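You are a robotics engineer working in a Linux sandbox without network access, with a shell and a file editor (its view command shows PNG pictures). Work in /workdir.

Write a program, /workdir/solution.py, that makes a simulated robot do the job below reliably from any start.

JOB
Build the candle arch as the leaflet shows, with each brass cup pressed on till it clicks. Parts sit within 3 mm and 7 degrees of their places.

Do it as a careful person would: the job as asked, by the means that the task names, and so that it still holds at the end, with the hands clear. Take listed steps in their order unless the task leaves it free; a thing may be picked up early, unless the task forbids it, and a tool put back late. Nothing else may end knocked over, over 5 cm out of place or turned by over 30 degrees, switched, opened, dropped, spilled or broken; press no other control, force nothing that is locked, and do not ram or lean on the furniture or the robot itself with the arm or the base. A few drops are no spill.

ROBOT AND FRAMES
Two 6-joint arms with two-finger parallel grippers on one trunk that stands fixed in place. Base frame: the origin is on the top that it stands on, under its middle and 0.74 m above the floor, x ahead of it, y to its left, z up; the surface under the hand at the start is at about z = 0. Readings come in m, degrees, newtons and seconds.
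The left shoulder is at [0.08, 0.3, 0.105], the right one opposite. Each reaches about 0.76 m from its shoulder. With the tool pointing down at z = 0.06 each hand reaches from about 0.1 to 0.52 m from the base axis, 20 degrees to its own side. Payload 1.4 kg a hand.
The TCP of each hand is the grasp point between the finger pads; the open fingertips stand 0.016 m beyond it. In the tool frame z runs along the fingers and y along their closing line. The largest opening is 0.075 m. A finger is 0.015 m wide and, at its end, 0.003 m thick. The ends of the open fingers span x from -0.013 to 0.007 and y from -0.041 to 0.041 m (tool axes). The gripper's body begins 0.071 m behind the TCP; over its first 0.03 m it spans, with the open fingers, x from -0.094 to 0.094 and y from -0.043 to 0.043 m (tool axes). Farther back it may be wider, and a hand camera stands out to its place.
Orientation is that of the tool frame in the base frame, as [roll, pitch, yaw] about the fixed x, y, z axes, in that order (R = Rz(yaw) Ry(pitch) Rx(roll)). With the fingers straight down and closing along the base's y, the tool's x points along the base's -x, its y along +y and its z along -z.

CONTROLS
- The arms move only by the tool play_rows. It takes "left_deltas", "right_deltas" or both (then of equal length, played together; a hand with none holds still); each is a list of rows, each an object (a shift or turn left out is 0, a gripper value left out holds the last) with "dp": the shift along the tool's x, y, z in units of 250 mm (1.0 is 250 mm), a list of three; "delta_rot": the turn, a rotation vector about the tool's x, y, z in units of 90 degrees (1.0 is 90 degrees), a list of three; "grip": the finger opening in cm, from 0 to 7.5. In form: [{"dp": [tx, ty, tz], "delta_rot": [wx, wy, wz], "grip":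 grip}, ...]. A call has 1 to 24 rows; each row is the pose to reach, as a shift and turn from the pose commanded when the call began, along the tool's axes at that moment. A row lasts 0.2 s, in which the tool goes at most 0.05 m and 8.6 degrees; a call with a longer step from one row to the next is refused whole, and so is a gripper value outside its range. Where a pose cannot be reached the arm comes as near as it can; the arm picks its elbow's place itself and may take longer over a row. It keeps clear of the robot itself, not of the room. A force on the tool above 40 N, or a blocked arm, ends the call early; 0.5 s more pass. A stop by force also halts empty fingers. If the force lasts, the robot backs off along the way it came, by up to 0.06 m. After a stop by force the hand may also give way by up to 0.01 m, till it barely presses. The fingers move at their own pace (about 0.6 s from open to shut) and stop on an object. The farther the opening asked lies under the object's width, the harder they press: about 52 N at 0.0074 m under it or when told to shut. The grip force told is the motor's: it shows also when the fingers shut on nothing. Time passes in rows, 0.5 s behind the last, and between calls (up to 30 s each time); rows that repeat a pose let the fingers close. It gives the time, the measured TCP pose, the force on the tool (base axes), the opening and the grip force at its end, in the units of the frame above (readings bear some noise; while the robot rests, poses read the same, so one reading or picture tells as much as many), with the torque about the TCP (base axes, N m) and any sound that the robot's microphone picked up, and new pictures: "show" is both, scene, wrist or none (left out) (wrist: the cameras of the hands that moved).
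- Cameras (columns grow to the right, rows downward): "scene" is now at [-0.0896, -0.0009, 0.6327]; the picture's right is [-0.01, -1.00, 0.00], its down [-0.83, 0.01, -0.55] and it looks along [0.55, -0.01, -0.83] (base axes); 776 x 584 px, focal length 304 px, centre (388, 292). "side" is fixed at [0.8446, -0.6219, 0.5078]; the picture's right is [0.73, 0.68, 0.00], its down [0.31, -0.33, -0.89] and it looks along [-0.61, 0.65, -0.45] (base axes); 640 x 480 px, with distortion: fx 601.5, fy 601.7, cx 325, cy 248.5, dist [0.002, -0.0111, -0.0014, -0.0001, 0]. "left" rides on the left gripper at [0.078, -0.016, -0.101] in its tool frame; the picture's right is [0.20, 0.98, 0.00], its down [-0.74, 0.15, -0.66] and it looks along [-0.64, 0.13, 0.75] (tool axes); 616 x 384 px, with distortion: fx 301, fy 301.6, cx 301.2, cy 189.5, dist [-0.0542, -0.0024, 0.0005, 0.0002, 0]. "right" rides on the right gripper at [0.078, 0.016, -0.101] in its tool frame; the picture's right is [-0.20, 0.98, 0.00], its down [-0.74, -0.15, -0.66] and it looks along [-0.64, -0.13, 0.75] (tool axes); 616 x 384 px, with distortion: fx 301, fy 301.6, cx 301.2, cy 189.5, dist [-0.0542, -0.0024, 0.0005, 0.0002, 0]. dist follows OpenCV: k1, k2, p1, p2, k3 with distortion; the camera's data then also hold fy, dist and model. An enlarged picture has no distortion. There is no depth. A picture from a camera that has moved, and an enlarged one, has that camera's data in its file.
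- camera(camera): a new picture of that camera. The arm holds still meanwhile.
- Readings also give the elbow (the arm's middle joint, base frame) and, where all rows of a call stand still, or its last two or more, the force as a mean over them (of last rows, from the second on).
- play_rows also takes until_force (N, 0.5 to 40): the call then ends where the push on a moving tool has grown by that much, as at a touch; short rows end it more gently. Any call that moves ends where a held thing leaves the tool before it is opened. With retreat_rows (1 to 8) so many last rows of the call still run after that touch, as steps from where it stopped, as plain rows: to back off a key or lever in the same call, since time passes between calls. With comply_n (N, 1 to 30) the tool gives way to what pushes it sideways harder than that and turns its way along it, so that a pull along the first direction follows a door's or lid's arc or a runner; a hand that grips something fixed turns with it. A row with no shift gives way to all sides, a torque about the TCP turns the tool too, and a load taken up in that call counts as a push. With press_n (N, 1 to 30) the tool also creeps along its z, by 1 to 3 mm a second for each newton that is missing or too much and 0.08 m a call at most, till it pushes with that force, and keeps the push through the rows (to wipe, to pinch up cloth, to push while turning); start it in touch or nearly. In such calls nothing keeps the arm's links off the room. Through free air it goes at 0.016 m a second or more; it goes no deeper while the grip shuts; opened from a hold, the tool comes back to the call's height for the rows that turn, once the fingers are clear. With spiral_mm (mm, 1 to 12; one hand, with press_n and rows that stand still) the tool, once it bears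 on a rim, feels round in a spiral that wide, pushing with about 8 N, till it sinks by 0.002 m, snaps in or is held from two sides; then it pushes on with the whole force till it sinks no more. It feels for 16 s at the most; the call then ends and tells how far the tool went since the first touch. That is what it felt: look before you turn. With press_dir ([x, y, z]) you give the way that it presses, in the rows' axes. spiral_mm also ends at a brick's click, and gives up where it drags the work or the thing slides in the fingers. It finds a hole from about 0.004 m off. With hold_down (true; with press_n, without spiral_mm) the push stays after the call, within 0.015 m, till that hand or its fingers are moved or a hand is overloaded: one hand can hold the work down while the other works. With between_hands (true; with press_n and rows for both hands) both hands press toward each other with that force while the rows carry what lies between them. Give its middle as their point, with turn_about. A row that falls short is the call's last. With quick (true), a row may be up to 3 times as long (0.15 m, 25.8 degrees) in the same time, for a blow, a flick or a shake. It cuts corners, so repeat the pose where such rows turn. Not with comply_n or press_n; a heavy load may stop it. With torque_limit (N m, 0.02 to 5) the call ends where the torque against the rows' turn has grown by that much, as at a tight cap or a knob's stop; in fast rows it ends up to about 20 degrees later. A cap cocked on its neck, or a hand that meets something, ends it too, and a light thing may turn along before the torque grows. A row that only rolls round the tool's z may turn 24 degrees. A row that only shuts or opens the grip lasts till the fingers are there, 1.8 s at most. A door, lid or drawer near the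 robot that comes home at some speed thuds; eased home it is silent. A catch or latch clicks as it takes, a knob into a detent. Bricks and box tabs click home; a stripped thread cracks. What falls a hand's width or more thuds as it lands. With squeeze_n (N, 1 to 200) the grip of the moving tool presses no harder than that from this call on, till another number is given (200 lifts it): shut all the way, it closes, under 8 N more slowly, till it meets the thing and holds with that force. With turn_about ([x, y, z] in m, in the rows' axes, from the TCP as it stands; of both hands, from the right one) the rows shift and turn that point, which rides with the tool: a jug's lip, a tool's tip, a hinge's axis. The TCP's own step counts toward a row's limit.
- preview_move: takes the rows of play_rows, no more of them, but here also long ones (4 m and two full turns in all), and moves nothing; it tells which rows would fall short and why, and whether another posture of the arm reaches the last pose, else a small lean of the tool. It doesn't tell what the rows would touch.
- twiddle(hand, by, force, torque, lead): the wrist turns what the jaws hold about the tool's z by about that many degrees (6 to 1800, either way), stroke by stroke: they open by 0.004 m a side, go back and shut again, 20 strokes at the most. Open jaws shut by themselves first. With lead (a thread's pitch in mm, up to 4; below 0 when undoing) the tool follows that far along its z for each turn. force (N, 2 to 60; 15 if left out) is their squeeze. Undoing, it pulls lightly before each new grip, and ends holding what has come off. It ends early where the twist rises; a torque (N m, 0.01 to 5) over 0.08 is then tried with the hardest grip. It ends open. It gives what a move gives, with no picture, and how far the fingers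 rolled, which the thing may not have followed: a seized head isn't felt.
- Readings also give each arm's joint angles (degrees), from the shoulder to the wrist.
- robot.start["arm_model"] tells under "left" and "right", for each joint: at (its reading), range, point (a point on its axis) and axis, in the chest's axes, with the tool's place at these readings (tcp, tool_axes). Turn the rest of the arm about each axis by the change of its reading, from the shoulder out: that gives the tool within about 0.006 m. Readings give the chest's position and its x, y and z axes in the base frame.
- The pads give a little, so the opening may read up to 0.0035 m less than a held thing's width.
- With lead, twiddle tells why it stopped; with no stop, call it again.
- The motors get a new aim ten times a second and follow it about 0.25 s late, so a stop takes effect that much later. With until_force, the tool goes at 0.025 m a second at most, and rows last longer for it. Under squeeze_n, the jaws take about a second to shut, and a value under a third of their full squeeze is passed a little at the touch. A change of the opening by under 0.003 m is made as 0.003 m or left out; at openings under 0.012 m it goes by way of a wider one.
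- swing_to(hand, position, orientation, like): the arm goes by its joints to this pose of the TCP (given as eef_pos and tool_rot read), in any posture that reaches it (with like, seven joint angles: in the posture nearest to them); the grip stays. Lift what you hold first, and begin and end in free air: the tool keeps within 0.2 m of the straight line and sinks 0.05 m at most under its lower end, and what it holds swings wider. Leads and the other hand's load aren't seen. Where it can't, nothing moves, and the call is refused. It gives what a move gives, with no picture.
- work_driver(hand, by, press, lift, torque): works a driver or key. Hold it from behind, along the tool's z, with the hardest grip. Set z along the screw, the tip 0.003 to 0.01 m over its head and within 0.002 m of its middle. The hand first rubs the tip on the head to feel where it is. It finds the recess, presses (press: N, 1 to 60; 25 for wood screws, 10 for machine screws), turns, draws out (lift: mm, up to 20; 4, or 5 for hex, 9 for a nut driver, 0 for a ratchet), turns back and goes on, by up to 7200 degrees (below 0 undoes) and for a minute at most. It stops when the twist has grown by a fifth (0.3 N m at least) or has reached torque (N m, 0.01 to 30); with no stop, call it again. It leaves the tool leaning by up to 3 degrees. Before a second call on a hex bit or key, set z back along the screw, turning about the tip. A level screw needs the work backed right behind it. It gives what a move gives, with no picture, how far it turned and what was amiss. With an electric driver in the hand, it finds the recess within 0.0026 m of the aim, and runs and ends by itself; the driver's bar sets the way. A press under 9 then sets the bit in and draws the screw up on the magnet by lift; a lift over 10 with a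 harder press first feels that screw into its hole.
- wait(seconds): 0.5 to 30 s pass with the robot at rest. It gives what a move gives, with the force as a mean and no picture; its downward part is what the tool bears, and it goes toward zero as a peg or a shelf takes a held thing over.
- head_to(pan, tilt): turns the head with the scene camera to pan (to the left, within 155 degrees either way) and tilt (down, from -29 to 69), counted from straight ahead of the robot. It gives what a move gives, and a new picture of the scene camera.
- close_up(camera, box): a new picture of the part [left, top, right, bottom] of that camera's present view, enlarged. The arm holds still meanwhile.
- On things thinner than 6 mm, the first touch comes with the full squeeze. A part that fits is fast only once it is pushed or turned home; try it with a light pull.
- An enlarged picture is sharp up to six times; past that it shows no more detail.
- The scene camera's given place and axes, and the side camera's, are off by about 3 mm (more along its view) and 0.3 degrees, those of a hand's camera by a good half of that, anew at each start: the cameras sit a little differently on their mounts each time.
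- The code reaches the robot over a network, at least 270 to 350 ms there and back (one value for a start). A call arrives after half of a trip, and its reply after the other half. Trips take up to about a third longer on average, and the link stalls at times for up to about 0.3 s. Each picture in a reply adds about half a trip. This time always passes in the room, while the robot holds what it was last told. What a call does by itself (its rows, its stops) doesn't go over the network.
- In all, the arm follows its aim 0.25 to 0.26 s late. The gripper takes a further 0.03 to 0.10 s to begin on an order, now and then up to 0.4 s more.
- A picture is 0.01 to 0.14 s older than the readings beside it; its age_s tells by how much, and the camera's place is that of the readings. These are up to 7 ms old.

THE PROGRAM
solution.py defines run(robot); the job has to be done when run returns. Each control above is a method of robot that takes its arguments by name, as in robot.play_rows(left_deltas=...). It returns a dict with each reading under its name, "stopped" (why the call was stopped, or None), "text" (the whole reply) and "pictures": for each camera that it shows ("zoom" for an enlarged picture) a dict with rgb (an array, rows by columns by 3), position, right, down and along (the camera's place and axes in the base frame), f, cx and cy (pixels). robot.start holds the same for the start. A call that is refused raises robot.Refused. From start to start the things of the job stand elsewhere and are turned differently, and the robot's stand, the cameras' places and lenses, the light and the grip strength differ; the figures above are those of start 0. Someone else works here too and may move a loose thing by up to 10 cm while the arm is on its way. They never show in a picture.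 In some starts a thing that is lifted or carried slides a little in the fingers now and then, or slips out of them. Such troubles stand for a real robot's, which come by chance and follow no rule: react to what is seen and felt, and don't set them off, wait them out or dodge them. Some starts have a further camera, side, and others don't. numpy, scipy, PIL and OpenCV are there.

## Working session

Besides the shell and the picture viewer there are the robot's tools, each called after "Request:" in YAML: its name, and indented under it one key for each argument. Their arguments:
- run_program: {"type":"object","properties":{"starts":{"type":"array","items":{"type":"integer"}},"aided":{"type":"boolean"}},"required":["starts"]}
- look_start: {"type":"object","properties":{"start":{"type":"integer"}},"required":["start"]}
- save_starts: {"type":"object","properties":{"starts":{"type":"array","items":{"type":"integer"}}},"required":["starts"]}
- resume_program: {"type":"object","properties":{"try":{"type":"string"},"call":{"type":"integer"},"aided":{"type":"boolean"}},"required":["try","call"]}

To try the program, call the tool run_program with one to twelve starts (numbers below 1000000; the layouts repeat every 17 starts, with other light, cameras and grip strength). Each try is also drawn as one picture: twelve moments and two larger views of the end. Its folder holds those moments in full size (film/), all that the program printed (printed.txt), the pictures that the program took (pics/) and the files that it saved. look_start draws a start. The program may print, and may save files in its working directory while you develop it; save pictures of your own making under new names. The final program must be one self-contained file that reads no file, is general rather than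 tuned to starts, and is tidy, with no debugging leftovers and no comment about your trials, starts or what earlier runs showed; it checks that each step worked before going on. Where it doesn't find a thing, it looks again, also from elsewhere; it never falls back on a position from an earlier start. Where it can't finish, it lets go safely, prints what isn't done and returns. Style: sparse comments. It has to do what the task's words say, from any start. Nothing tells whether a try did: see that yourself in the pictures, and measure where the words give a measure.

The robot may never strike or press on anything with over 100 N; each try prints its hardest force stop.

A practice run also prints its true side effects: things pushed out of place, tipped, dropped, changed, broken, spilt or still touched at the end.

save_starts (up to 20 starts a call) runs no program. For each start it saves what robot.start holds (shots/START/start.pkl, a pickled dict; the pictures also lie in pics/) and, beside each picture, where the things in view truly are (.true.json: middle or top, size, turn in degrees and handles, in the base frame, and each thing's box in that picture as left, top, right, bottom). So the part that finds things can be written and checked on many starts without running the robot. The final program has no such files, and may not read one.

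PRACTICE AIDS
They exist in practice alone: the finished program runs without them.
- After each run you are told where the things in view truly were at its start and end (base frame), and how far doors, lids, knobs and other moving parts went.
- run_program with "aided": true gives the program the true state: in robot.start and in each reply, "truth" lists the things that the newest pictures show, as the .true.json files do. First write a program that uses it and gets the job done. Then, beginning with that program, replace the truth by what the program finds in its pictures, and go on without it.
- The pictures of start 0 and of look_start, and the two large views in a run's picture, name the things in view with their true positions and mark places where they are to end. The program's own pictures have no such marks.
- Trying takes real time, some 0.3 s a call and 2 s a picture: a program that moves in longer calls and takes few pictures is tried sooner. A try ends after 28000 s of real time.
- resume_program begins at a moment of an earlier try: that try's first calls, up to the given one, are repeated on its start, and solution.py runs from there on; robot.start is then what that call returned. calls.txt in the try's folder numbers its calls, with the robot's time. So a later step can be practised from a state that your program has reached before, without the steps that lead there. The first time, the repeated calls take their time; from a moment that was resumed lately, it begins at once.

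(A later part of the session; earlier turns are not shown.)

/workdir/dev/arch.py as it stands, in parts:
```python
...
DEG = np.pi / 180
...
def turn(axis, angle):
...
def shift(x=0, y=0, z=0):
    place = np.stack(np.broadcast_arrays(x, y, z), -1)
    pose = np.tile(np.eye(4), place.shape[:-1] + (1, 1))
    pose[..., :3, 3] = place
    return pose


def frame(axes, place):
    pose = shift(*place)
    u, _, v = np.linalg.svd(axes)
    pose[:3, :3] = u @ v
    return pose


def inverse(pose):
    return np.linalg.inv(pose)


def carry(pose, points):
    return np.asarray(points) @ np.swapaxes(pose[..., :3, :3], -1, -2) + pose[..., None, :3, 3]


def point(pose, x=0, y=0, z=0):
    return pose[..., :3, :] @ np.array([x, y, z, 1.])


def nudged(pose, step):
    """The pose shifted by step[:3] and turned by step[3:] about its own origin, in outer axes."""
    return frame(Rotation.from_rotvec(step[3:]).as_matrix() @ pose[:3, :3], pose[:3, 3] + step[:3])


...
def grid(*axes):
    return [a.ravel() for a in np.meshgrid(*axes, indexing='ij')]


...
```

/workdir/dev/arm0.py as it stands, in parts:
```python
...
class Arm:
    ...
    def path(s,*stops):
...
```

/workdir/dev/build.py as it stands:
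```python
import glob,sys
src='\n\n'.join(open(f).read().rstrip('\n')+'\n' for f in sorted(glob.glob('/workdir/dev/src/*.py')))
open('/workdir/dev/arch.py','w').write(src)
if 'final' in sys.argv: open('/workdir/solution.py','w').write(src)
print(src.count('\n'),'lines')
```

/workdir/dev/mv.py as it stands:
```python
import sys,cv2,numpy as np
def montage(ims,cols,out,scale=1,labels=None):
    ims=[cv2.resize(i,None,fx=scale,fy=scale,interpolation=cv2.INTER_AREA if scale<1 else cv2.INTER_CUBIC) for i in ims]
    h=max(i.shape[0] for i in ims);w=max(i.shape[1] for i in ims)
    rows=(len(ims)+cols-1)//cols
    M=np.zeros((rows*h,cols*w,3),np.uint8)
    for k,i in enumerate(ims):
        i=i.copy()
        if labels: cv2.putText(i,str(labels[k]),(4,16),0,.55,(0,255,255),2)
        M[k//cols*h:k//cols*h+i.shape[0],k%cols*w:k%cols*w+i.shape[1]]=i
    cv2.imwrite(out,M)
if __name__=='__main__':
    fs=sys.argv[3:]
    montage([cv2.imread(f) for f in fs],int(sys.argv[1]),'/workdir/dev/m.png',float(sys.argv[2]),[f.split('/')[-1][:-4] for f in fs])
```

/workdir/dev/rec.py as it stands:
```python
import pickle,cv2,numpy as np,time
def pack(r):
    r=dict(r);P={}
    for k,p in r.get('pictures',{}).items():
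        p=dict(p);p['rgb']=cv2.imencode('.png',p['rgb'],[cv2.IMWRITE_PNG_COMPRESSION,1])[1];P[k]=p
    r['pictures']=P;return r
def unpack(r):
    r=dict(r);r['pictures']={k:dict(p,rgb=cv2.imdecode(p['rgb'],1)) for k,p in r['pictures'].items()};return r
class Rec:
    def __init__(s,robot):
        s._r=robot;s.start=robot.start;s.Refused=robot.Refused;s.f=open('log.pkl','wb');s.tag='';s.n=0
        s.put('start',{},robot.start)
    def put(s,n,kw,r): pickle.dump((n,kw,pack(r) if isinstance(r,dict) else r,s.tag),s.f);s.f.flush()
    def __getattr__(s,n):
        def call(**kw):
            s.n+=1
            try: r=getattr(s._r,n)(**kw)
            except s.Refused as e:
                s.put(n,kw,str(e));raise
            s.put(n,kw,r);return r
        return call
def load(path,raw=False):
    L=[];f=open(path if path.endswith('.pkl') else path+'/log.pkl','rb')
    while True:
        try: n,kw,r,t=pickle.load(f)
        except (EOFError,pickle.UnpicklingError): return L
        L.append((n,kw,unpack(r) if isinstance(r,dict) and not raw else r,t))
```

Request:
run_program:
  starts: [0,1,2,3,6,7,9,10,11,13,14,16]
  aided: true

```text
start 0: the program ran to its end; ended at 81 s after 35 calls; force stops 0; side effects: none; picture: runs/010_start0/film.png
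truly, at the start (base frame, m): candle arch foot middle [0.35, 0.021, 0.014], turned -85.0 degrees; short column middle [0.396, 0.473, 0.027], turned 143.0 degrees; medium column middle [0.328, 0.192, 0.029], turned 3.0 degrees; tall column middle [0.34, 0.345, 0.06], turned -90.0 degrees; medium column middle [0.367, 0.265, 0.047], turned 146.0 degrees; short column middle [0.239, 0.215, 0.027], turned 50.0 degrees; wooden heart middle [0.272, 0.425, 0.034], turned -90.0 degrees; wooden star middle [0.272, 0.345, 0.039], turned -90.0 degrees; wooden heart middle [0.272, 0.265, 0.034], turned -90.0 degrees; arch candle middle [0.422, -0.187, 0.052], turned -93.0 degrees; arch candle middle [0.419, -0.235, 0.052], turned -93.0 degrees; arch candle middle [0.417, -0.283, 0.052], turned -93.0 degrees; arch candle middle [0.414, -0.331, 0.052], turned -93.0 degrees; arch candle middle [0.412, -0.379, 0.052], turned -93.0 degrees; brass candle cup middle [0.279, -0.194, 0.022], turned -93.0 degrees; brass candle cup middle [0.16, -0.371, 0.014], turned -97.0 degrees
truly, at the end (base frame, m): candle arch foot middle [0.35, 0.021, 0.014], turned -85.0 degrees; short column middle [0.396, 0.473, 0.027], turned 143.0 degrees; medium column middle [0.328, 0.192, 0.029], turned 3.0 degrees; tall column middle [0.34, 0.345, 0.06], turned -90.0 degrees; medium column middle [0.367, 0.265, 0.047], turned 146.0 degrees; short column middle [0.239, 0.215, 0.027], turned 50.0 degrees; wooden heart middle [0.272, 0.425, 0.034], turned -90.0 degrees; wooden star middle [0.272, 0.345, 0.039], turned -90.0 degrees; wooden heart middle [0.272, 0.265, 0.034], turned -90.0 degrees; arch candle middle [0.422, -0.187, 0.052], turned -93.0 degrees; arch candle middle [0.419, -0.235,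 0.052], turned -93.0 degrees; arch candle middle [0.417, -0.283, 0.052], turned -93.0 degrees; arch candle middle [0.414, -0.331, 0.052], turned -93.0 degrees; arch candle middle [0.412, -0.379, 0.052], turned -93.0 degrees; brass candle cup middle [0.279, -0.194, 0.022], turned -93.0 degrees; brass candle cup middle [0.16, -0.371, 0.014], turned -97.0 degrees

start 1: the program ran to its end; ended at 86 s after 35 calls; force stops 0; side effects: none; picture: runs/010_start1/film.png
truly, at the start (base frame, m): candle arch foot middle [0.324, -0.069, 0.014], turned -93.0 degrees; short column middle [0.356, 0.226, 0.035], turned 132.0 degrees; medium column middle [0.419, 0.128, 0.039], turned -140.0 degrees; tall column middle [0.335, 0.283, 0.06], turned -90.0 degrees; medium column middle [0.421, 0.371, 0.047], turned 133.0 degrees; short column middle [0.363, 0.326, 0.035], turned -6.0 degrees; wooden heart middle [0.267, 0.363, 0.034], turned -90.0 degrees; wooden star middle [0.267, 0.283, 0.039], turned -90.0 degrees; wooden heart middle [0.267, 0.203, 0.034], turned -90.0 degrees; arch candle middle [0.41, -0.289, 0.052], turned -90.0 degrees; arch candle middle [0.41, -0.337, 0.052], turned -90.0 degrees; arch candle middle [0.41, -0.385, 0.052], turned -90.0 degrees; arch candle middle [0.41, -0.433, 0.052], turned -90.0 degrees; arch candle middle [0.41, -0.481, 0.052], turned -90.0 degrees; brass candle cup middle [0.255, -0.267, 0.022], turned -113.0 degrees; brass candle cup middle [0.195, -0.34, 0.014], turned -128.0 degrees
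truly, at the end (base frame, m): candle arch foot middle [0.324, -0.069, 0.014], turned -93.0 degrees; short column middle [0.356, 0.226, 0.035], turned 132.0 degrees; medium column middle [0.419, 0.128, 0.039], turned -140.0 degrees; tall column middle [0.335, 0.283, 0.06], turned -90.0 degrees; medium column middle [0.421, 0.371, 0.047], turned 133.0 degrees; short column middle [0.363, 0.326, 0.035], turned -6.0 degrees; wooden heart middle [0.267, 0.363, 0.034], turned -90.0 degrees; wooden star middle [0.267, 0.283, 0.039], turned -90.0 degrees; wooden heart middle [0.267, 0.203, 0.034], turned -90.0 degrees; arch candle middle [0.41, -0.289, 0.052], turned -90.0 degrees; arch candle middle [0.41, -0.337, 0.052], turned -90.0 degrees; arch candle middle [0.41, -0.385, 0.052], turned -90.0 degrees; arch candle middle [0.41, -0.433, 0.052], turned -90.0 degrees; arch candle middle [0.41, -0.481, 0.052], turned -90.0 degrees; brass candle cup middle [0.255, -0.267, 0.022], turned -113.0 degrees; brass candle cup middle [0.195, -0.34, 0.014], turned -128.0 degrees

start 2: the program ran to its end; ended at 86 s after 35 calls; force stops 0; side effects: none; picture: runs/010_start2/film.png
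truly, at the start (base frame, m): candle arch foot middle [0.287, -0.16, 0.014], turned -38.0 degrees; short column middle [0.485, 0.252, 0.011], turned -91.0 degrees; medium column middle [0.384, 0.075, 0.047], turned 159.0 degrees; tall column middle [0.34, 0.145, 0.06], turned -90.0 degrees; medium column middle [0.418, 0.138, 0.047], turned 20.0 degrees; short column middle [0.34, 0.06, 0.035], turned -90.0 degrees; wooden heart middle [0.272, 0.225, 0.034], turned -90.0 degrees; wooden star middle [0.272, 0.145, 0.039], turned -90.0 degrees; wooden heart middle [0.272, 0.065, 0.034], turned -90.0 degrees; arch candle middle [0.41, -0.389, 0.052], turned -90.0 degrees; arch candle middle [0.41, -0.437, 0.052], turned -90.0 degrees; arch candle middle [0.41, -0.485, 0.052], turned -90.0 degrees; arch candle middle [0.41, -0.533, 0.052], turned -90.0 degrees; arch candle middle [0.41, -0.581, 0.052], turned -90.0 degrees; brass candle cup middle [0.268, -0.403, 0.022], turned -90.0 degrees; brass candle cup middle [0.11, -0.454, 0.014], turned 88.0 degrees
truly, at the end (base frame, m): candle arch foot middle [0.287, -0.16, 0.014], turned -38.0 degrees; short column middle [0.485, 0.252, 0.011], turned -91.0 degrees; medium column middle [0.384, 0.075, 0.047], turned 159.0 degrees; tall column middle [0.34, 0.145, 0.06], turned -90.0 degrees; medium column middle [0.418, 0.138, 0.047], turned 20.0 degrees; short column middle [0.34, 0.06, 0.035], turned -90.0 degrees; wooden heart middle [0.272, 0.225, 0.034], turned -90.0 degrees; wooden star middle [0.272, 0.145, 0.039], turned -90.0 degrees; wooden heart middle [0.272, 0.065, 0.034], turned -90.0 degrees; arch candle middle [0.41, -0.389, 0.052], turned -90.0 degrees; arch candle middle [0.41, -0.437, 0.052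], turned -90.0 degrees; arch candle middle [0.41, -0.485, 0.052], turned -90.0 degrees; arch candle middle [0.41, -0.533, 0.052], turned -90.0 degrees; arch candle middle [0.41, -0.581, 0.052], turned -90.0 degrees; brass candle cup middle [0.268, -0.403, 0.022], turned -90.0 degrees; brass candle cup middle [0.11, -0.454, 0.014], turned 88.0 degrees

start 3: the program ran to its end; ended at 83 s after 35 calls; force stops 0; side effects: none; picture: runs/010_start3/film.png
truly, at the start (base frame, m): candle arch foot middle [0.293, 0.02, 0.014], turned 178.0 degrees; short column middle [0.387, 0.346, 0.035], turned -168.0 degrees; medium column middle [0.423, 0.445, 0.047], turned -69.0 degrees; tall column middle [0.34, 0.345, 0.06], turned -90.0 degrees; medium column middle [0.246, 0.215, 0.039], turned -106.0 degrees; short column middle [0.313, 0.447, 0.035], turned 31.0 degrees; wooden heart middle [0.272, 0.425, 0.034], turned -90.0 degrees; wooden star middle [0.272, 0.345, 0.039], turned -90.0 degrees; wooden heart middle [0.272, 0.265, 0.034], turned -90.0 degrees; arch candle middle [0.41, -0.189, 0.052], turned -90.0 degrees; arch candle middle [0.41, -0.237, 0.052], turned -90.0 degrees; arch candle middle [0.41, -0.285, 0.052], turned -90.0 degrees; arch candle middle [0.41, -0.333, 0.052], turned -90.0 degrees; arch candle middle [0.41, -0.381, 0.052], turned -90.0 degrees; brass candle cup middle [0.236, -0.191, 0.022], turned -54.0 degrees; brass candle cup middle [0.214, -0.357, 0.014], turned 114.0 degrees
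truly, at the end (base frame, m): candle arch foot middle [0.293, 0.02, 0.014], turned 178.0 degrees; short column middle [0.387, 0.346, 0.035], turned -168.0 degrees; medium column middle [0.423, 0.445, 0.047], turned -69.0 degrees; tall column middle [0.34, 0.345, 0.06], turned -90.0 degrees; medium column middle [0.246, 0.215, 0.039], turned -106.0 degrees; short column middle [0.313, 0.447, 0.035], turned 31.0 degrees; wooden heart middle [0.272, 0.425, 0.034], turned -90.0 degrees; wooden star middle [0.272, 0.345, 0.039], turned -90.0 degrees; wooden heart middle [0.272, 0.265, 0.034], turned -90.0 degrees; arch candle middle [0.41, -0.189, 0.052], turned -90.0 degrees; arch candle middle [0.41, -0.237, 0.052], turned -90.0 degrees; arch candle middle [0.41, -0.285, 0.052], turned -90.0 degrees; arch candle middle [0.41, -0.333, 0.052], turned -90.0 degrees; arch candle middle [0.41, -0.381, 0.052], turned -90.0 degrees; brass candle cup middle [0.236, -0.191, 0.022], turned -54.0 degrees; brass candle cup middle [0.214, -0.357, 0.014], turned 114.0 degrees

start 6: the program ran to its end; ended at 82 s after 35 calls; force stops 0; side effects: none; picture: runs/010_start6/film.png
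truly, at the start (base frame, m): candle arch foot middle [0.343, -0.173, 0.014], turned -100.0 degrees; short column middle [0.471, 0.296, 0.011], turned -19.0 degrees; medium column middle [0.401, 0.152, 0.047], turned 132.0 degrees; tall column middle [0.343, 0.146, 0.06], turned -93.0 degrees; medium column middle [0.245, 0.227, 0.047], turned 161.0 degrees; short column middle [0.399, 0.227, 0.035], turned 81.0 degrees; wooden heart middle [0.279, 0.229, 0.034], turned -93.0 degrees; wooden star middle [0.275, 0.15, 0.039], turned -93.0 degrees; wooden heart middle [0.27, 0.07, 0.034], turned -93.0 degrees; arch candle middle [0.41, -0.389, 0.052], turned -90.0 degrees; arch candle middle [0.41, -0.437, 0.052], turned -90.0 degrees; arch candle middle [0.41, -0.485, 0.052], turned -90.0 degrees; arch candle middle [0.41, -0.533, 0.052], turned -90.0 degrees; arch candle middle [0.41, -0.581, 0.052], turned -90.0 degrees; brass candle cup middle [0.233, -0.355, 0.014], turned -86.0 degrees; brass candle cup middle [0.246, -0.515, 0.022], turned -100.0 degrees
truly, at the end (base frame, m): candle arch foot middle [0.343, -0.173, 0.014], turned -100.0 degrees; short column middle [0.471, 0.296, 0.011], turned -19.0 degrees; medium column middle [0.401, 0.152, 0.047], turned 132.0 degrees; tall column middle [0.343, 0.146, 0.06], turned -93.0 degrees; medium column middle [0.245, 0.227, 0.047], turned 161.0 degrees; short column middle [0.399, 0.227, 0.035], turned 81.0 degrees; wooden heart middle [0.279, 0.229, 0.034], turned -93.0 degrees; wooden star middle [0.275, 0.15, 0.039], turned -93.0 degrees; wooden heart middle [0.27, 0.07, 0.034], turned -93.0 degrees; arch candle middle [0.41, -0.389, 0.052], turned -90.0 degrees; arch candle middle [0.41, -0.437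, 0.052], turned -90.0 degrees; arch candle middle [0.41, -0.485, 0.052], turned -90.0 degrees; arch candle middle [0.41, -0.533, 0.052], turned -90.0 degrees; arch candle middle [0.41, -0.581, 0.052], turned -90.0 degrees; brass candle cup middle [0.233, -0.355, 0.014], turned -86.0 degrees; brass candle cup middle [0.246, -0.515, 0.022], turned -100.0 degrees

start 7: the program ran to its end; ended at 84 s after 35 calls; force stops 0; side effects: none; picture: runs/010_start7/film.png
truly, at the start (base frame, m): candle arch foot middle [0.322, 0.143, 0.014], turned -90.0 degrees; short column middle [0.413, 0.509, 0.035], turned 19.0 degrees; medium column middle [0.343, 0.329, 0.047], turned 9.0 degrees; tall column middle [0.34, 0.445, 0.06], turned -90.0 degrees; medium column middle [0.287, 0.604, 0.011], turned -172.0 degrees; short column middle [0.408, 0.449, 0.035], turned -95.0 degrees; wooden heart middle [0.272, 0.525, 0.034], turned -90.0 degrees; wooden star middle [0.272, 0.445, 0.039], turned -90.0 degrees; wooden heart middle [0.272, 0.365, 0.034], turned -90.0 degrees; arch candle middle [0.41, -0.089, 0.052], turned -90.0 degrees; arch candle middle [0.41, -0.137, 0.052], turned -90.0 degrees; arch candle middle [0.41, -0.185, 0.052], turned -90.0 degrees; arch candle middle [0.41, -0.233, 0.052], turned -90.0 degrees; arch candle middle [0.41, -0.281, 0.052], turned -90.0 degrees; brass candle cup middle [0.291, -0.082, 0.022], turned -166.0 degrees; brass candle cup middle [0.268, -0.185, 0.022], turned -90.0 degrees
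truly, at the end (base frame, m): candle arch foot middle [0.322, 0.143, 0.014], turned -90.0 degrees; short column middle [0.413, 0.509, 0.035], turned 19.0 degrees; medium column middle [0.343, 0.329, 0.047], turned 9.0 degrees; tall column middle [0.34, 0.445, 0.06], turned -90.0 degrees; medium column middle [0.287, 0.604, 0.011], turned -172.0 degrees; short column middle [0.408, 0.449, 0.035], turned -95.0 degrees; wooden heart middle [0.272, 0.525, 0.034], turned -90.0 degrees; wooden star middle [0.272, 0.445, 0.039], turned -90.0 degrees; wooden heart middle [0.272, 0.365, 0.034], turned -90.0 degrees; arch candle middle [0.41, -0.089, 0.052], turned -90.0 degrees; arch candle middle [0.41, -0.137, 0.052], turned -90.0 degrees; arch candle middle [0.41, -0.185, 0.052], turned -90.0 degrees; arch candle middle [0.41, -0.233, 0.052], turned -90.0 degrees; arch candle middle [0.41, -0.281, 0.052], turned -90.0 degrees; brass candle cup middle [0.291, -0.082, 0.022], turned -166.0 degrees; brass candle cup middle [0.268, -0.185, 0.022], turned -90.0 degrees

start 9: the program ran to its end; ended at 85 s after 35 calls; force stops 0; side effects: none; picture: runs/010_start9/film.png
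truly, at the start (base frame, m): candle arch foot middle [0.288, 0.092, 0.014], turned -95.0 degrees; short column middle [0.347, 0.509, 0.035], turned -5.0 degrees; medium column middle [0.261, 0.482, 0.047], turned -47.0 degrees; tall column middle [0.29, 0.395, 0.06], turned -90.0 degrees; medium column middle [0.406, 0.478, 0.039], turned 100.0 degrees; short column middle [0.323, 0.282, 0.035], turned -171.0 degrees; wooden heart middle [0.222, 0.475, 0.034], turned -90.0 degrees; wooden star middle [0.222, 0.395, 0.039], turned -90.0 degrees; wooden heart middle [0.222, 0.315, 0.034], turned -90.0 degrees; arch candle middle [0.36, -0.139, 0.052], turned -90.0 degrees; arch candle middle [0.36, -0.187, 0.052], turned -90.0 degrees; arch candle middle [0.36, -0.235, 0.052], turned -90.0 degrees; arch candle middle [0.36, -0.283, 0.052], turned -90.0 degrees; arch candle middle [0.36, -0.331, 0.052], turned -90.0 degrees; brass candle cup middle [0.233, -0.103, 0.017], turned -19.0 degrees; brass candle cup middle [0.171, -0.216, 0.016], turned -96.0 degrees
truly, at the end (base frame, m): candle arch foot middle [0.288, 0.092, 0.014], turned -95.0 degrees; short column middle [0.347, 0.509, 0.035], turned -5.0 degrees; medium column middle [0.261, 0.482, 0.047], turned -47.0 degrees; tall column middle [0.29, 0.395, 0.06], turned -90.0 degrees; medium column middle [0.406, 0.478, 0.039], turned 100.0 degrees; short column middle [0.323, 0.282, 0.035], turned -171.0 degrees; wooden heart middle [0.222, 0.475, 0.034], turned -90.0 degrees; wooden star middle [0.222, 0.395, 0.039], turned -90.0 degrees; wooden heart middle [0.222, 0.315, 0.034], turned -90.0 degrees; arch candle middle [0.36, -0.139, 0.052], turned -90.0 degrees; arch candle middle [0.36, -0.187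, 0.052], turned -90.0 degrees; arch candle middle [0.36, -0.235, 0.052], turned -90.0 degrees; arch candle middle [0.36, -0.283, 0.052], turned -90.0 degrees; arch candle middle [0.36, -0.331, 0.052], turned -90.0 degrees; brass candle cup middle [0.233, -0.103, 0.017], turned -19.0 degrees; brass candle cup middle [0.171, -0.216, 0.016], turned -96.0 degrees

start 10: the program ran to its end; ended at 83 s after 35 calls; force stops 0; side effects: none; picture: runs/010_start10/film.png
truly, at the start (base frame, m): candle arch foot middle [0.291, -0.01, 0.014], turned -125.0 degrees; short column middle [0.273, 0.422, 0.027], turned 79.0 degrees; medium column middle [0.405, 0.129, 0.011], turned 65.0 degrees; tall column middle [0.34, 0.295, 0.06], turned -90.0 degrees; medium column middle [0.369, 0.404, 0.047], turned 62.0 degrees; short column middle [0.418, 0.207, 0.035], turned -32.0 degrees; wooden heart middle [0.272, 0.375, 0.034], turned -90.0 degrees; wooden star middle [0.272, 0.295, 0.039], turned -90.0 degrees; wooden heart middle [0.272, 0.215, 0.034], turned -90.0 degrees; arch candle middle [0.41, -0.239, 0.052], turned -90.0 degrees; arch candle middle [0.41, -0.287, 0.052], turned -90.0 degrees; arch candle middle [0.41, -0.335, 0.052], turned -90.0 degrees; arch candle middle [0.41, -0.383, 0.052], turned -90.0 degrees; arch candle middle [0.41, -0.431, 0.052], turned -90.0 degrees; brass candle cup middle [0.227, -0.213, 0.017], turned 138.0 degrees; brass candle cup middle [0.217, -0.335, 0.014], turned 38.0 degrees
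truly, at the end (base frame, m): candle arch foot middle [0.291, -0.01, 0.014], turned -125.0 degrees; short column middle [0.273, 0.422, 0.027], turned 79.0 degrees; medium column middle [0.405, 0.129, 0.011], turned 65.0 degrees; tall column middle [0.34, 0.295, 0.06], turned -90.0 degrees; medium column middle [0.369, 0.404, 0.047], turned 62.0 degrees; short column middle [0.418, 0.207, 0.035], turned -32.0 degrees; wooden heart middle [0.272, 0.375, 0.034], turned -90.0 degrees; wooden star middle [0.272, 0.295, 0.039], turned -90.0 degrees; wooden heart middle [0.272, 0.215, 0.034], turned -90.0 degrees; arch candle middle [0.41, -0.239, 0.052], turned -90.0 degrees; arch candle middle [0.41, -0.287, 0.052], turned -90.0 degrees; arch candle middle [0.41, -0.335, 0.052], turned -90.0 degrees; arch candle middle [0.41, -0.383, 0.052], turned -90.0 degrees; arch candle middle [0.41, -0.431, 0.052], turned -90.0 degrees; brass candle cup middle [0.227, -0.213, 0.017], turned 138.0 degrees; brass candle cup middle [0.217, -0.335, 0.014], turned 38.0 degrees

start 11: the program ran to its end; ended at 84 s after 34 calls; force stops 0; side effects: none; picture: runs/010_start11/film.png
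truly, at the start (base frame, m): candle arch foot middle [0.298, 0.219, 0.014], turned 134.0 degrees; short column middle [0.369, 0.605, 0.035], turned 71.0 degrees; medium column middle [0.384, 0.469, 0.047], turned -3.0 degrees; tall column middle [0.341, 0.541, 0.06], turned -96.0 degrees; medium column middle [0.391, 0.427, 0.047], turned 41.0 degrees; short column middle [0.401, 0.65, 0.035], turned 83.0 degrees; wooden heart middle [0.282, 0.628, 0.034], turned -96.0 degrees; wooden star middle [0.274, 0.548, 0.039], turned -96.0 degrees; wooden heart middle [0.265, 0.469, 0.034], turned -96.0 degrees; arch candle middle [0.4, 0.031, 0.052], turned -86.0 degrees; arch candle middle [0.403, -0.017, 0.052], turned -86.0 degrees; arch candle middle [0.407, -0.065, 0.052], turned -86.0 degrees; arch candle middle [0.411, -0.113, 0.052], turned -86.0 degrees; arch candle middle [0.415, -0.16, 0.052], turned -86.0 degrees; brass candle cup middle [0.259, 0.006, 0.022], turned -86.0 degrees; brass candle cup middle [0.091, -0.076, 0.014], turned 120.0 degrees
truly, at the end (base frame, m): candle arch foot middle [0.298, 0.219, 0.014], turned 134.0 degrees; short column middle [0.369, 0.605, 0.035], turned 71.0 degrees; medium column middle [0.384, 0.469, 0.047], turned -3.0 degrees; tall column middle [0.341, 0.541, 0.06], turned -96.0 degrees; medium column middle [0.391, 0.427, 0.047], turned 41.0 degrees; short column middle [0.401, 0.65, 0.035], turned 83.0 degrees; wooden heart middle [0.282, 0.628, 0.034], turned -96.0 degrees; wooden star middle [0.274, 0.548, 0.039], turned -96.0 degrees; wooden heart middle [0.265, 0.469, 0.034], turned -96.0 degrees; arch candle middle [0.4, 0.031, 0.052], turned -86.0 degrees; arch candle middle [0.403, -0.017, 0.052],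 turned -86.0 degrees; arch candle middle [0.407, -0.065, 0.052], turned -86.0 degrees; arch candle middle [0.411, -0.113, 0.052], turned -86.0 degrees; arch candle middle [0.415, -0.16, 0.052], turned -86.0 degrees; brass candle cup middle [0.259, 0.006, 0.022], turned -86.0 degrees; brass candle cup middle [0.091, -0.076, 0.014], turned 120.0 degrees

start 13: the program ran to its end; ended at 85 s after 35 calls; force stops 0; side effects: none; picture: runs/010_start13/film.png
truly, at the start (base frame, m): candle arch foot middle [0.348, -0.025, 0.014], turned -103.0 degrees; short column middle [0.39, 0.302, 0.035], turned -128.0 degrees; medium column middle [0.49, 0.444, 0.011], turned -14.0 degrees; tall column middle [0.332, 0.3, 0.06], turned -92.0 degrees; medium column middle [0.32, 0.46, 0.011], turned 177.0 degrees; short column middle [0.296, 0.164, 0.027], turned 6.0 degrees; wooden heart middle [0.267, 0.382, 0.034], turned -92.0 degrees; wooden star middle [0.264, 0.302, 0.039], turned -92.0 degrees; wooden heart middle [0.26, 0.223, 0.034], turned -92.0 degrees; arch candle middle [0.405, -0.231, 0.052], turned -87.0 degrees; arch candle middle [0.408, -0.279, 0.052], turned -87.0 degrees; arch candle middle [0.41, -0.327, 0.052], turned -87.0 degrees; arch candle middle [0.412, -0.375, 0.052], turned -87.0 degrees; arch candle middle [0.415, -0.423, 0.052], turned -87.0 degrees; brass candle cup middle [0.236, -0.23, 0.022], turned 68.0 degrees; brass candle cup middle [0.156, -0.318, 0.014], turned -33.0 degrees
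truly, at the end (base frame, m): candle arch foot middle [0.348, -0.025, 0.014], turned -103.0 degrees; short column middle [0.39, 0.302, 0.035], turned -128.0 degrees; medium column middle [0.49, 0.444, 0.011], turned -14.0 degrees; tall column middle [0.332, 0.3, 0.06], turned -92.0 degrees; medium column middle [0.32, 0.46, 0.011], turned 177.0 degrees; short column middle [0.296, 0.164, 0.027], turned 6.0 degrees; wooden heart middle [0.267, 0.382, 0.034], turned -92.0 degrees; wooden star middle [0.264, 0.302, 0.039], turned -92.0 degrees; wooden heart middle [0.26, 0.223, 0.034], turned -92.0 degrees; arch candle middle [0.405, -0.231, 0.052], turned -87.0 degrees; arch candle middle [0.408, -0.279, 0.052], turned -87.0 degrees; arch candle middle [0.41, -0.327, 0.052], turned -87.0 degrees; arch candle middle [0.412, -0.375, 0.052], turned -87.0 degrees; arch candle middle [0.415, -0.423, 0.052], turned -87.0 degrees; brass candle cup middle [0.236, -0.23, 0.022], turned 68.0 degrees; brass candle cup middle [0.156, -0.318, 0.014], turned -33.0 degrees

start 14: the program ran to its end; ended at 87 s after 35 calls; force stops 0; side effects: none; picture: runs/010_start14/film.png
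truly, at the start (base frame, m): candle arch foot middle [0.3, 0.129, 0.014], turned -9.0 degrees; short column middle [0.368, 0.299, 0.035], turned 155.0 degrees; medium column middle [0.484, 0.438, 0.011], turned 89.0 degrees; tall column middle [0.34, 0.345, 0.06], turned -90.0 degrees; medium column middle [0.309, 0.422, 0.047], turned 11.0 degrees; short column middle [0.374, 0.232, 0.035], turned -72.0 degrees; wooden heart middle [0.272, 0.425, 0.034], turned -90.0 degrees; wooden star middle [0.272, 0.345, 0.039], turned -90.0 degrees; wooden heart middle [0.272, 0.265, 0.034], turned -90.0 degrees; arch candle middle [0.41, -0.189, 0.052], turned -90.0 degrees; arch candle middle [0.41, -0.237, 0.052], turned -90.0 degrees; arch candle middle [0.41, -0.285, 0.052], turned -90.0 degrees; arch candle middle [0.41, -0.333, 0.052], turned -90.0 degrees; arch candle middle [0.41, -0.381, 0.052], turned -90.0 degrees; brass candle cup middle [0.242, -0.181, 0.022], turned 86.0 degrees; brass candle cup middle [0.236, -0.28, 0.022], turned -66.0 degrees
truly, at the end (base frame, m): candle arch foot middle [0.3, 0.129, 0.014], turned -9.0 degrees; short column middle [0.368, 0.299, 0.035], turned 155.0 degrees; medium column middle [0.484, 0.438, 0.011], turned 89.0 degrees; tall column middle [0.34, 0.345, 0.06], turned -90.0 degrees; medium column middle [0.309, 0.422, 0.047], turned 11.0 degrees; short column middle [0.374, 0.232, 0.035], turned -72.0 degrees; wooden heart middle [0.272, 0.425, 0.034], turned -90.0 degrees; wooden star middle [0.272, 0.345, 0.039], turned -90.0 degrees; wooden heart middle [0.272, 0.265, 0.034], turned -90.0 degrees; arch candle middle [0.41, -0.189, 0.052], turned -90.0 degrees; arch candle middle [0.41, -0.237, 0.052], turned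 -90.0 degrees; arch candle middle [0.41, -0.285, 0.052], turned -90.0 degrees; arch candle middle [0.41, -0.333, 0.052], turned -90.0 degrees; arch candle middle [0.41, -0.381, 0.052], turned -90.0 degrees; brass candle cup middle [0.242, -0.181, 0.022], turned 86.0 degrees; brass candle cup middle [0.236, -0.28, 0.022], turned -66.0 degrees

start 16: the program ran to its end; ended at 85 s after 35 calls; force stops 0; side effects: none; picture: runs/010_start16/film.png
truly, at the start (base frame, m): candle arch foot middle [0.337, 0.11, 0.014], turned -90.0 degrees; short column middle [0.274, 0.304, 0.011], turned 132.0 degrees; medium column middle [0.392, 0.518, 0.047], turned -76.0 degrees; tall column middle [0.34, 0.445, 0.06], turned -90.0 degrees; medium column middle [0.391, 0.316, 0.039], turned 40.0 degrees; short column middle [0.379, 0.455, 0.035], turned 102.0 degrees; wooden heart middle [0.272, 0.525, 0.034], turned -90.0 degrees; wooden star middle [0.272, 0.445, 0.039], turned -90.0 degrees; wooden heart middle [0.272, 0.365, 0.034], turned -90.0 degrees; arch candle middle [0.41, -0.089, 0.052], turned -90.0 degrees; arch candle middle [0.41, -0.137, 0.052], turned -90.0 degrees; arch candle middle [0.41, -0.185, 0.052], turned -90.0 degrees; arch candle middle [0.41, -0.233, 0.052], turned -90.0 degrees; arch candle middle [0.41, -0.281, 0.052], turned -90.0 degrees; brass candle cup middle [0.222, -0.074, 0.017], turned -57.0 degrees; brass candle cup middle [0.164, -0.247, 0.014], turned 91.0 degrees
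truly, at the end (base frame, m): candle arch foot middle [0.337, 0.11, 0.014], turned -90.0 degrees; short column middle [0.274, 0.304, 0.011], turned 132.0 degrees; medium column middle [0.392, 0.518, 0.047], turned -76.0 degrees; tall column middle [0.34, 0.445, 0.06], turned -90.0 degrees; medium column middle [0.391, 0.316, 0.039], turned 40.0 degrees; short column middle [0.379, 0.455, 0.035], turned 102.0 degrees; wooden heart middle [0.272, 0.525, 0.034], turned -90.0 degrees; wooden star middle [0.272, 0.445, 0.039], turned -90.0 degrees; wooden heart middle [0.272, 0.365, 0.034], turned -90.0 degrees; arch candle middle [0.41, -0.089, 0.052], turned -90.0 degrees; arch candle middle [0.41, -0.137, 0.052], turned -90.0 degrees; arch candle middle [0.41, -0.185, 0.052], turned -90.0 degrees; arch candle middle [0.41, -0.233, 0.052], turned -90.0 degrees; arch candle middle [0.41, -0.281, 0.052], turned -90.0 degrees; brass candle cup middle [0.222, -0.074, 0.017], turned -57.0 degrees; brass candle cup middle [0.164, -0.247, 0.014], turned 91.0 degrees
```

```bash
cd /workdir; ls -la --time-style=full-iso runs/010*/log.pkl | cut -c30-
```

```text
1517 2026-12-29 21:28:55.465960912 +0000 runs/010_start0/log.pkl
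3540 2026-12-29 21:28:27.946655042 +0000 runs/010_start1/log.pkl
7339 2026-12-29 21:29:22.426531235 +0000 runs/010_start10/log.pkl
9111 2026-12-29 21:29:12.563380963 +0000 runs/010_start11/log.pkl
1754 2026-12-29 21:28:58.577541947 +0000 runs/010_start13/log.pkl
6979 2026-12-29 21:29:25.978733733 +0000 runs/010_start14/log.pkl
1116 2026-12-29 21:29:25.865423960 +0000 runs/010_start16/log.pkl
0990 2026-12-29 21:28:29.621019822 +0000 runs/010_start2/log.pkl
2444 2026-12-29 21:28:24.231315824 +0000 runs/010_start3/log.pkl
2625 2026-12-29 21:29:31.634966006 +0000 runs/010_start6/log.pkl
5984 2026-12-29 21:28:56.074533876 +0000 runs/010_start7/log.pkl
1164 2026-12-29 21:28:28.847059779 +0000 runs/010_start9/log.pkl
```

```bash
cd /workdir/dev/src
cat > 20_things.py <<'EOF'
# ---------------------------------------------------------------- things

class Unknown:
    """Small errors to be estimated, with their expected sizes."""

    def __init__(self, *sigma):
        self.sigma = np.array(sigma, float)
        self.value = np.zeros(len(sigma))


def wobble(side, up, tip, spin):
    return Unknown(side, side, up, tip * DEG, tip * DEG, spin * DEG)


def turned(*profile, x=0, y=0):
    a = np.arange(24) * 15 * DEG
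    return np.vstack([np.c_[x + r * np.cos(a), y + r * np.sin(a), np.full(24, z)] for r, z in profile])


def block(x, y, length, width, *heights):
    u, v, z = grid(np.linspace(-.5, .5, 2 + int(length // 40)), np.linspace(-.5, .5, 2 + int(width // 40)), heights)
    return np.c_[x + u * length, y + v * width, z]


def plate(outline):
    return np.array([(x, y, z) for x, z in outline for y in (-6, 6)], float)


class Shape:
    """Convex pieces, each with a colour. Flat pieces are those that hide nothing."""

    def __init__(self, name, colour, pieces, flat=()):
        self.name, self.colour, self.flat = name, colour, len(flat)
        self.pieces = list(flat) + list(pieces)
        self.points = np.vstack([p for _, p in self.pieces])
        self.height = self.points[:, 2].max()


def column_shape(name, n):
    return Shape(name, 'red', [('beech', turned((4.5, 0), (6, 3), (6, 16))),
                               ('red', turned((11, 16), (11, 20.5), (7.8, 22.5))),
                               ('red', turned((7.8, 22.5), (11, 29), (11, n - 19), (7.8, n - 13))),
                               ('red', turned((7.8, n - 13), (11, n - 11), (11, n - 7))),
                               ('beech', turned((4.5, n - 7), (4.5, n - 2), (3.2, n)))])


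def star_pieces():
    a = np.arange(12) * 36 * DEG
    r = np.where(np.arange(12) % 2, 12, 24)
    rim = np.c_[r * np.sin(a), 38 + r * np.cos(a)]
    return [TAB, plate([(-3.8, 16), (3.8, 16), (-3.8, 28), (3.8, 28)])] + \
        [plate([(0, 38), *rim[k:k + 3]]) for k in range(1, 10, 2)]


def heart_pieces():
    a = np.arange(16) * 22.5 * DEG
    lobe = [(0, 18), (8, 18), *np.c_[10.5 + 10.5 * np.cos(a), 41.5 + 10.5 * np.sin(a)]]
    return [TAB, plate([(-8, 16), (8, 16), (-8, 20), (8, 20)]), plate(lobe), plate(lobe) * (-1, 1, 1)]


TAB = np.vstack([block(0, 0, 13, 9, 0), block(0, 0, 16, 12, 3, 16)])
SHORT, MEDIUM, TALL = (column_shape(f'{name} column', n) for name, n in (('short', 54), ('medium', 78), ('tall', 104)))
STAR = Shape('star', 'yellow', [('yellow', p) for p in star_pieces()])
HEART = Shape('heart', 'white', [('white', p) for p in heart_pieces()])
CUP = Shape('cup', 'brass', [('brass', turned((r, z0), (r, z1))) for r, z0, z1 in ((10, 0, 9), (20, 9, 10.5), (13, 10.5, 27))])
CANDLE = Shape('candle', 'white', [('white', turned((8.5, 0), (10, 3), (10, 76), (7, 81), (2, 84)))])
COLUMNS, PLATES = (SHORT, MEDIUM, TALL), (STAR, HEART)

FOOT_TOP, TRAY_TOP = 28, 8
HOLES = [(x, 17) for x in (-120, -60, 0, 60, 120)]
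SLOTS = [(x, -27) for x in (-90, 0, 90)]
FOOT = Shape('foot', 'green', [], flat=[('green', block(0, 0, 310, 90, 3, FOOT_TOP))]
             + [('hole', turned((6.2, FOOT_TOP), x=x, y=y)) for x, y in HOLES]
             + [('hole', block(x, y, 16.6, 12.6, FOOT_TOP)) for x, y in SLOTS])

COLUMN_HOLDERS = [(0, 0), (-85, 0), (85, 0), (-45, 68), (45, 68)]
PLATE_HOLDERS = [(-80, -68), (0, -68), (80, -68)]
CANDLE_HOLDERS = [(x, 70) for x in (-96, -48, 0, 48, 96)]
CUP_PEGS = [(-42, -5), (42, -5), (-82, -72), (0, -72), (82, -72)]
SLAB = [('slate', block(0, 0, 240, 210, 0, TRAY_TOP))]
WOOD_TRAY = Shape('wood tray', 'slate', [
    piece for x, y in COLUMN_HOLDERS for piece in (('slate', block(x, y, 24, 24, 8, 20)), ('hole', turned((7, 20), x=x, y=y)))] + [
    piece for x, y in PLATE_HOLDERS for piece in (('slate', block(x, y, 28, 24, 8, 20)), ('hole', block(x, y, 18, 14, 20)))], SLAB)
CANDLE_TRAY = Shape('candle tray', 'slate', [
    piece for x, y in CANDLE_HOLDERS for piece in (('slate', block(x, y, 32, 32, 8, 26)), ('hole', turned((11, 26), x=x, y=y)))] + [
    ('beech', turned((4, 8), (4, 14), (3, 15), x=x, y=y)) for x, y in CUP_PEGS], SLAB)


class Thing:
    """A shape at a pose. Its lowest `sunk` mm are hidden in a seat."""

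    def __init__(self, shape, pose, sunk=0):
        self.shape = shape
        self.put(pose, sunk=sunk)

    def put(self, pose, error=None, sunk=0):
        self.base, self.error, self.sunk = pose, error or wobble(0, 0, 0, 0), sunk
        self.unknowns = [self.error]

    @property
    def pose(self):
        return nudged(self.base, self.error.value)

    @property
    def middle(self):
        return point(self.pose, z=self.shape.height / 2)
EOF
cat > 30_view.py <<'EOF'
# ---------------------------------------------------------------- pictures

def ramp(value, zero, one):
    return np.clip((value - zero) / (one - zero), 0, 1)


def sample(image, uv):
    flat = uv.reshape(-1, 2).astype(np.float32)
    rows = np.resize(flat, (len(flat) // 4096 + 1, min(4096, max(1, len(flat))), 2))
    values = cv2.remap(image, rows, None, cv2.INTER_LINEAR, borderMode=cv2.BORDER_REPLICATE)
    return values.reshape((-1,) + image.shape[2:])[:len(flat)].reshape(uv.shape[:-1] + image.shape[2:])


class View:
    """A picture without distortion. `place` gives the camera's pose, `cover` the robot's own parts in it."""

    def __init__(self, picture, place, unknowns, cover=()):
        self.place, self.cover = place, list(cover)
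        self.error = wobble(0, 0, 0, 0)
        self.unknowns = [self.error, *unknowns]
        self.f, self.centre = picture['f'], np.array([picture['cx'], picture['cy']])
        self.rgb = picture['rgb']
        if 'dist' in picture:
            lens = np.array([[self.f, 0, self.centre[0]], [0, picture['fy'], self.centre[1]], [0, 0, 1]])
            ideal = lens.copy()
            ideal[1, 1] = self.f
            self.rgb = cv2.undistort(self.rgb, lens, np.array(picture['dist']), None, ideal)
        self.size = np.array(self.rgb.shape[1::-1])
        self.light = cv2.GaussianBlur((self.rgb.astype(np.float32) / 255) ** 2.2, (0, 0), .7)
        self.maps = {}

    @property
    def pose(self):
        return nudged(self.place(), self.error.value)

    def pixels(self, local):
        return local[..., :2] / np.maximum(local[..., 2:], 1) * self.f + self.centre

    def project(self, points):
        return self.pixels(carry(inverse(self.pose), points))

    def shows(self, uv, margin=2):
        return ((uv >= margin) & (uv <= self.size - 1 - margin)).all(-1)

    def ground(self, uv, z=0):
        pose = self.pose
        rays = np.c_[(uv - self.centre) / self.f, np.ones(len(uv))] @ pose[:3, :3].T
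        return pose[:3, 3] + rays * ((z - pose[2, 3]) / np.minimum(rays[:, 2:], -1e-3))


class Drawing:
    """The things as a view should show them, painted piece by piece from far to near."""

    def __init__(self, view, things):
        eye, back = view.pose[:3, 3], inverse(view.pose)
        self.pieces = []
        for thing in list(things) + view.cover:
            pose = thing.pose
            to_camera, to_world = back @ pose, shift(*-eye) @ pose
            for k, (colour, points) in enumerate(thing.shape.pieces):
                if thing.sunk:
                    if points[:, 2].max() <= thing.sunk:
                        continue
                    points = np.maximum(points, (-np.inf, -np.inf, thing.sunk))
                x, y, z = to_world[:3, :3] @ points.mean(0) + to_world[:3, 3]
                far = np.hypot(x, y) + .2 * abs(z)
                if k < thing.shape.flat:
                    far = 1e5 - 100 * points[:, 2].max() - k
                local = points @ to_camera[:3, :3].T + to_camera[:3, 3]
                ahead = local[:, 2] > 8
                uv = view.pixels(local[ahead]).astype(np.float32)
                if len(uv) > 2 and (uv.max(0) > 0).all() and (uv.min(0) < view.size).all():
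                    hull = cv2.convexHull(uv, returnPoints=False).ravel()
                    self.pieces.append((-far if colour != 'robot' else 0, thing, colour, points[ahead][hull], uv[hull]))
        self.pieces.sort(key=lambda piece: piece[0])
        self.index = np.full(view.size[::-1], -1, np.int16)
        for k, piece in enumerate(self.pieces):
            cv2.fillConvexPoly(self.index, (piece[4] * 16).astype(np.int32), k, shift=4)

    def mask(self, test):
        return np.array([test(piece[1], piece[2]) for piece in self.pieces] + [False])[self.index]
EOF
cat > ../data.py <<'EOF'
import sys,glob;sys.path.insert(0,'/workdir/dev')
import numpy as np,cv2,json
import arch as A
from arch import *
from rec import load
from mv import montage
np.set_printoptions(precision=2,suppress=True,linewidth=190)
NAMES={'candle arch foot':FOOT,'short column':SHORT,'medium column':MEDIUM,'tall column':TALL,'wooden heart':HEART,'wooden star':STAR,'arch candle':CANDLE,'brass candle cup':CUP}
def given(p): return frame(np.c_[p['right'],p['down'],p['along']],np.array(p['position'])*1000)
def truths(L):
    T={}
    for n,k,r,t in L:
        if isinstance(r,dict):
            for x in r.get('truth',[]): T[x['name'],tuple(x['centre'])]=x
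    return list(T.values())
def true_things(L):
    out=[]
    for t in truths(L):
        if t['name'] not in NAMES or t['tilt']>3: continue
        s=NAMES[t['name']];c=np.array(t['centre'])*1000
        out.append(Thing(s,shift(c[0],c[1],round(t['foot_top_z'][0]*1000))@turn(Z,t['yaw']*DEG),sunk={TALL:12,HEART:12,STAR:12,CANDLE:18}.get(s,0)))
    tall=[t for t in out if t.shape is TALL][0];cs=[t for t in out if t.shape is CANDLE]
    out.append(Thing(WOOD_TRAY,shift(0,0,-8)@tall.pose))
    c=max(cs,key=lambda t:t.pose[1,3]);out.append(Thing(CANDLE_TRAY,c.pose@shift(96,-70,-8)))
    return out
def overlay(view,things,scale=1):
    d=Drawing(view,things);im=view.rgb[...,::-1].copy()
    if scale!=1: im=cv2.resize(im,None,fx=scale,fy=scale,interpolation=cv2.INTER_CUBIC)
    key={};lab=np.array([key.setdefault((id(p[1]),p[2]),len(key)) for p in d.pieces]+[-1])
    idx=np.full(im.shape[:2],-1,np.int16)
    for k,p in enumerate(d.pieces): cv2.fillConvexPoly(idx,(((p[4]+.5)*scale-.5)*16).astype(np.int32),k,shift=4)
    lab=lab[idx];e=(lab!=np.roll(lab,-1,0))|(lab!=np.roll(lab,-1,1));im[e]=(255,255,0);return im
EOF
cd /workdir; python3 dev/build.py; python3 - <<'EOF'
import sys;sys.path.insert(0,'/workdir/dev')
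from data import *
ims=[]
for s in (0,11,2):
    L=load(f'runs/010_start{s}');th=true_things(L)
    for n,k,r,t in L:
        if t=='tile':
            p=r['pictures']['zoom'];g=given(p);v=View(p,lambda g=g:g,[]);ims.append(overlay(v,th))
montage(ims,3,'dev/m.png',.8)
print({k:v for k,v in p.items() if k!='rgb'})
EOF
```

```text
330 lines
{'position': array([-0.09, -0.  ,  0.63]), 'right': array([-0., -1.,  0.]), 'down': array([-0.84,  0.  , -0.54]), 'along': array([ 0.54, -0.  , -0.84]), 'f': 1019.9, 'cx': -184.8, 'cy': 250.3, 'age_s': 0.07}
```

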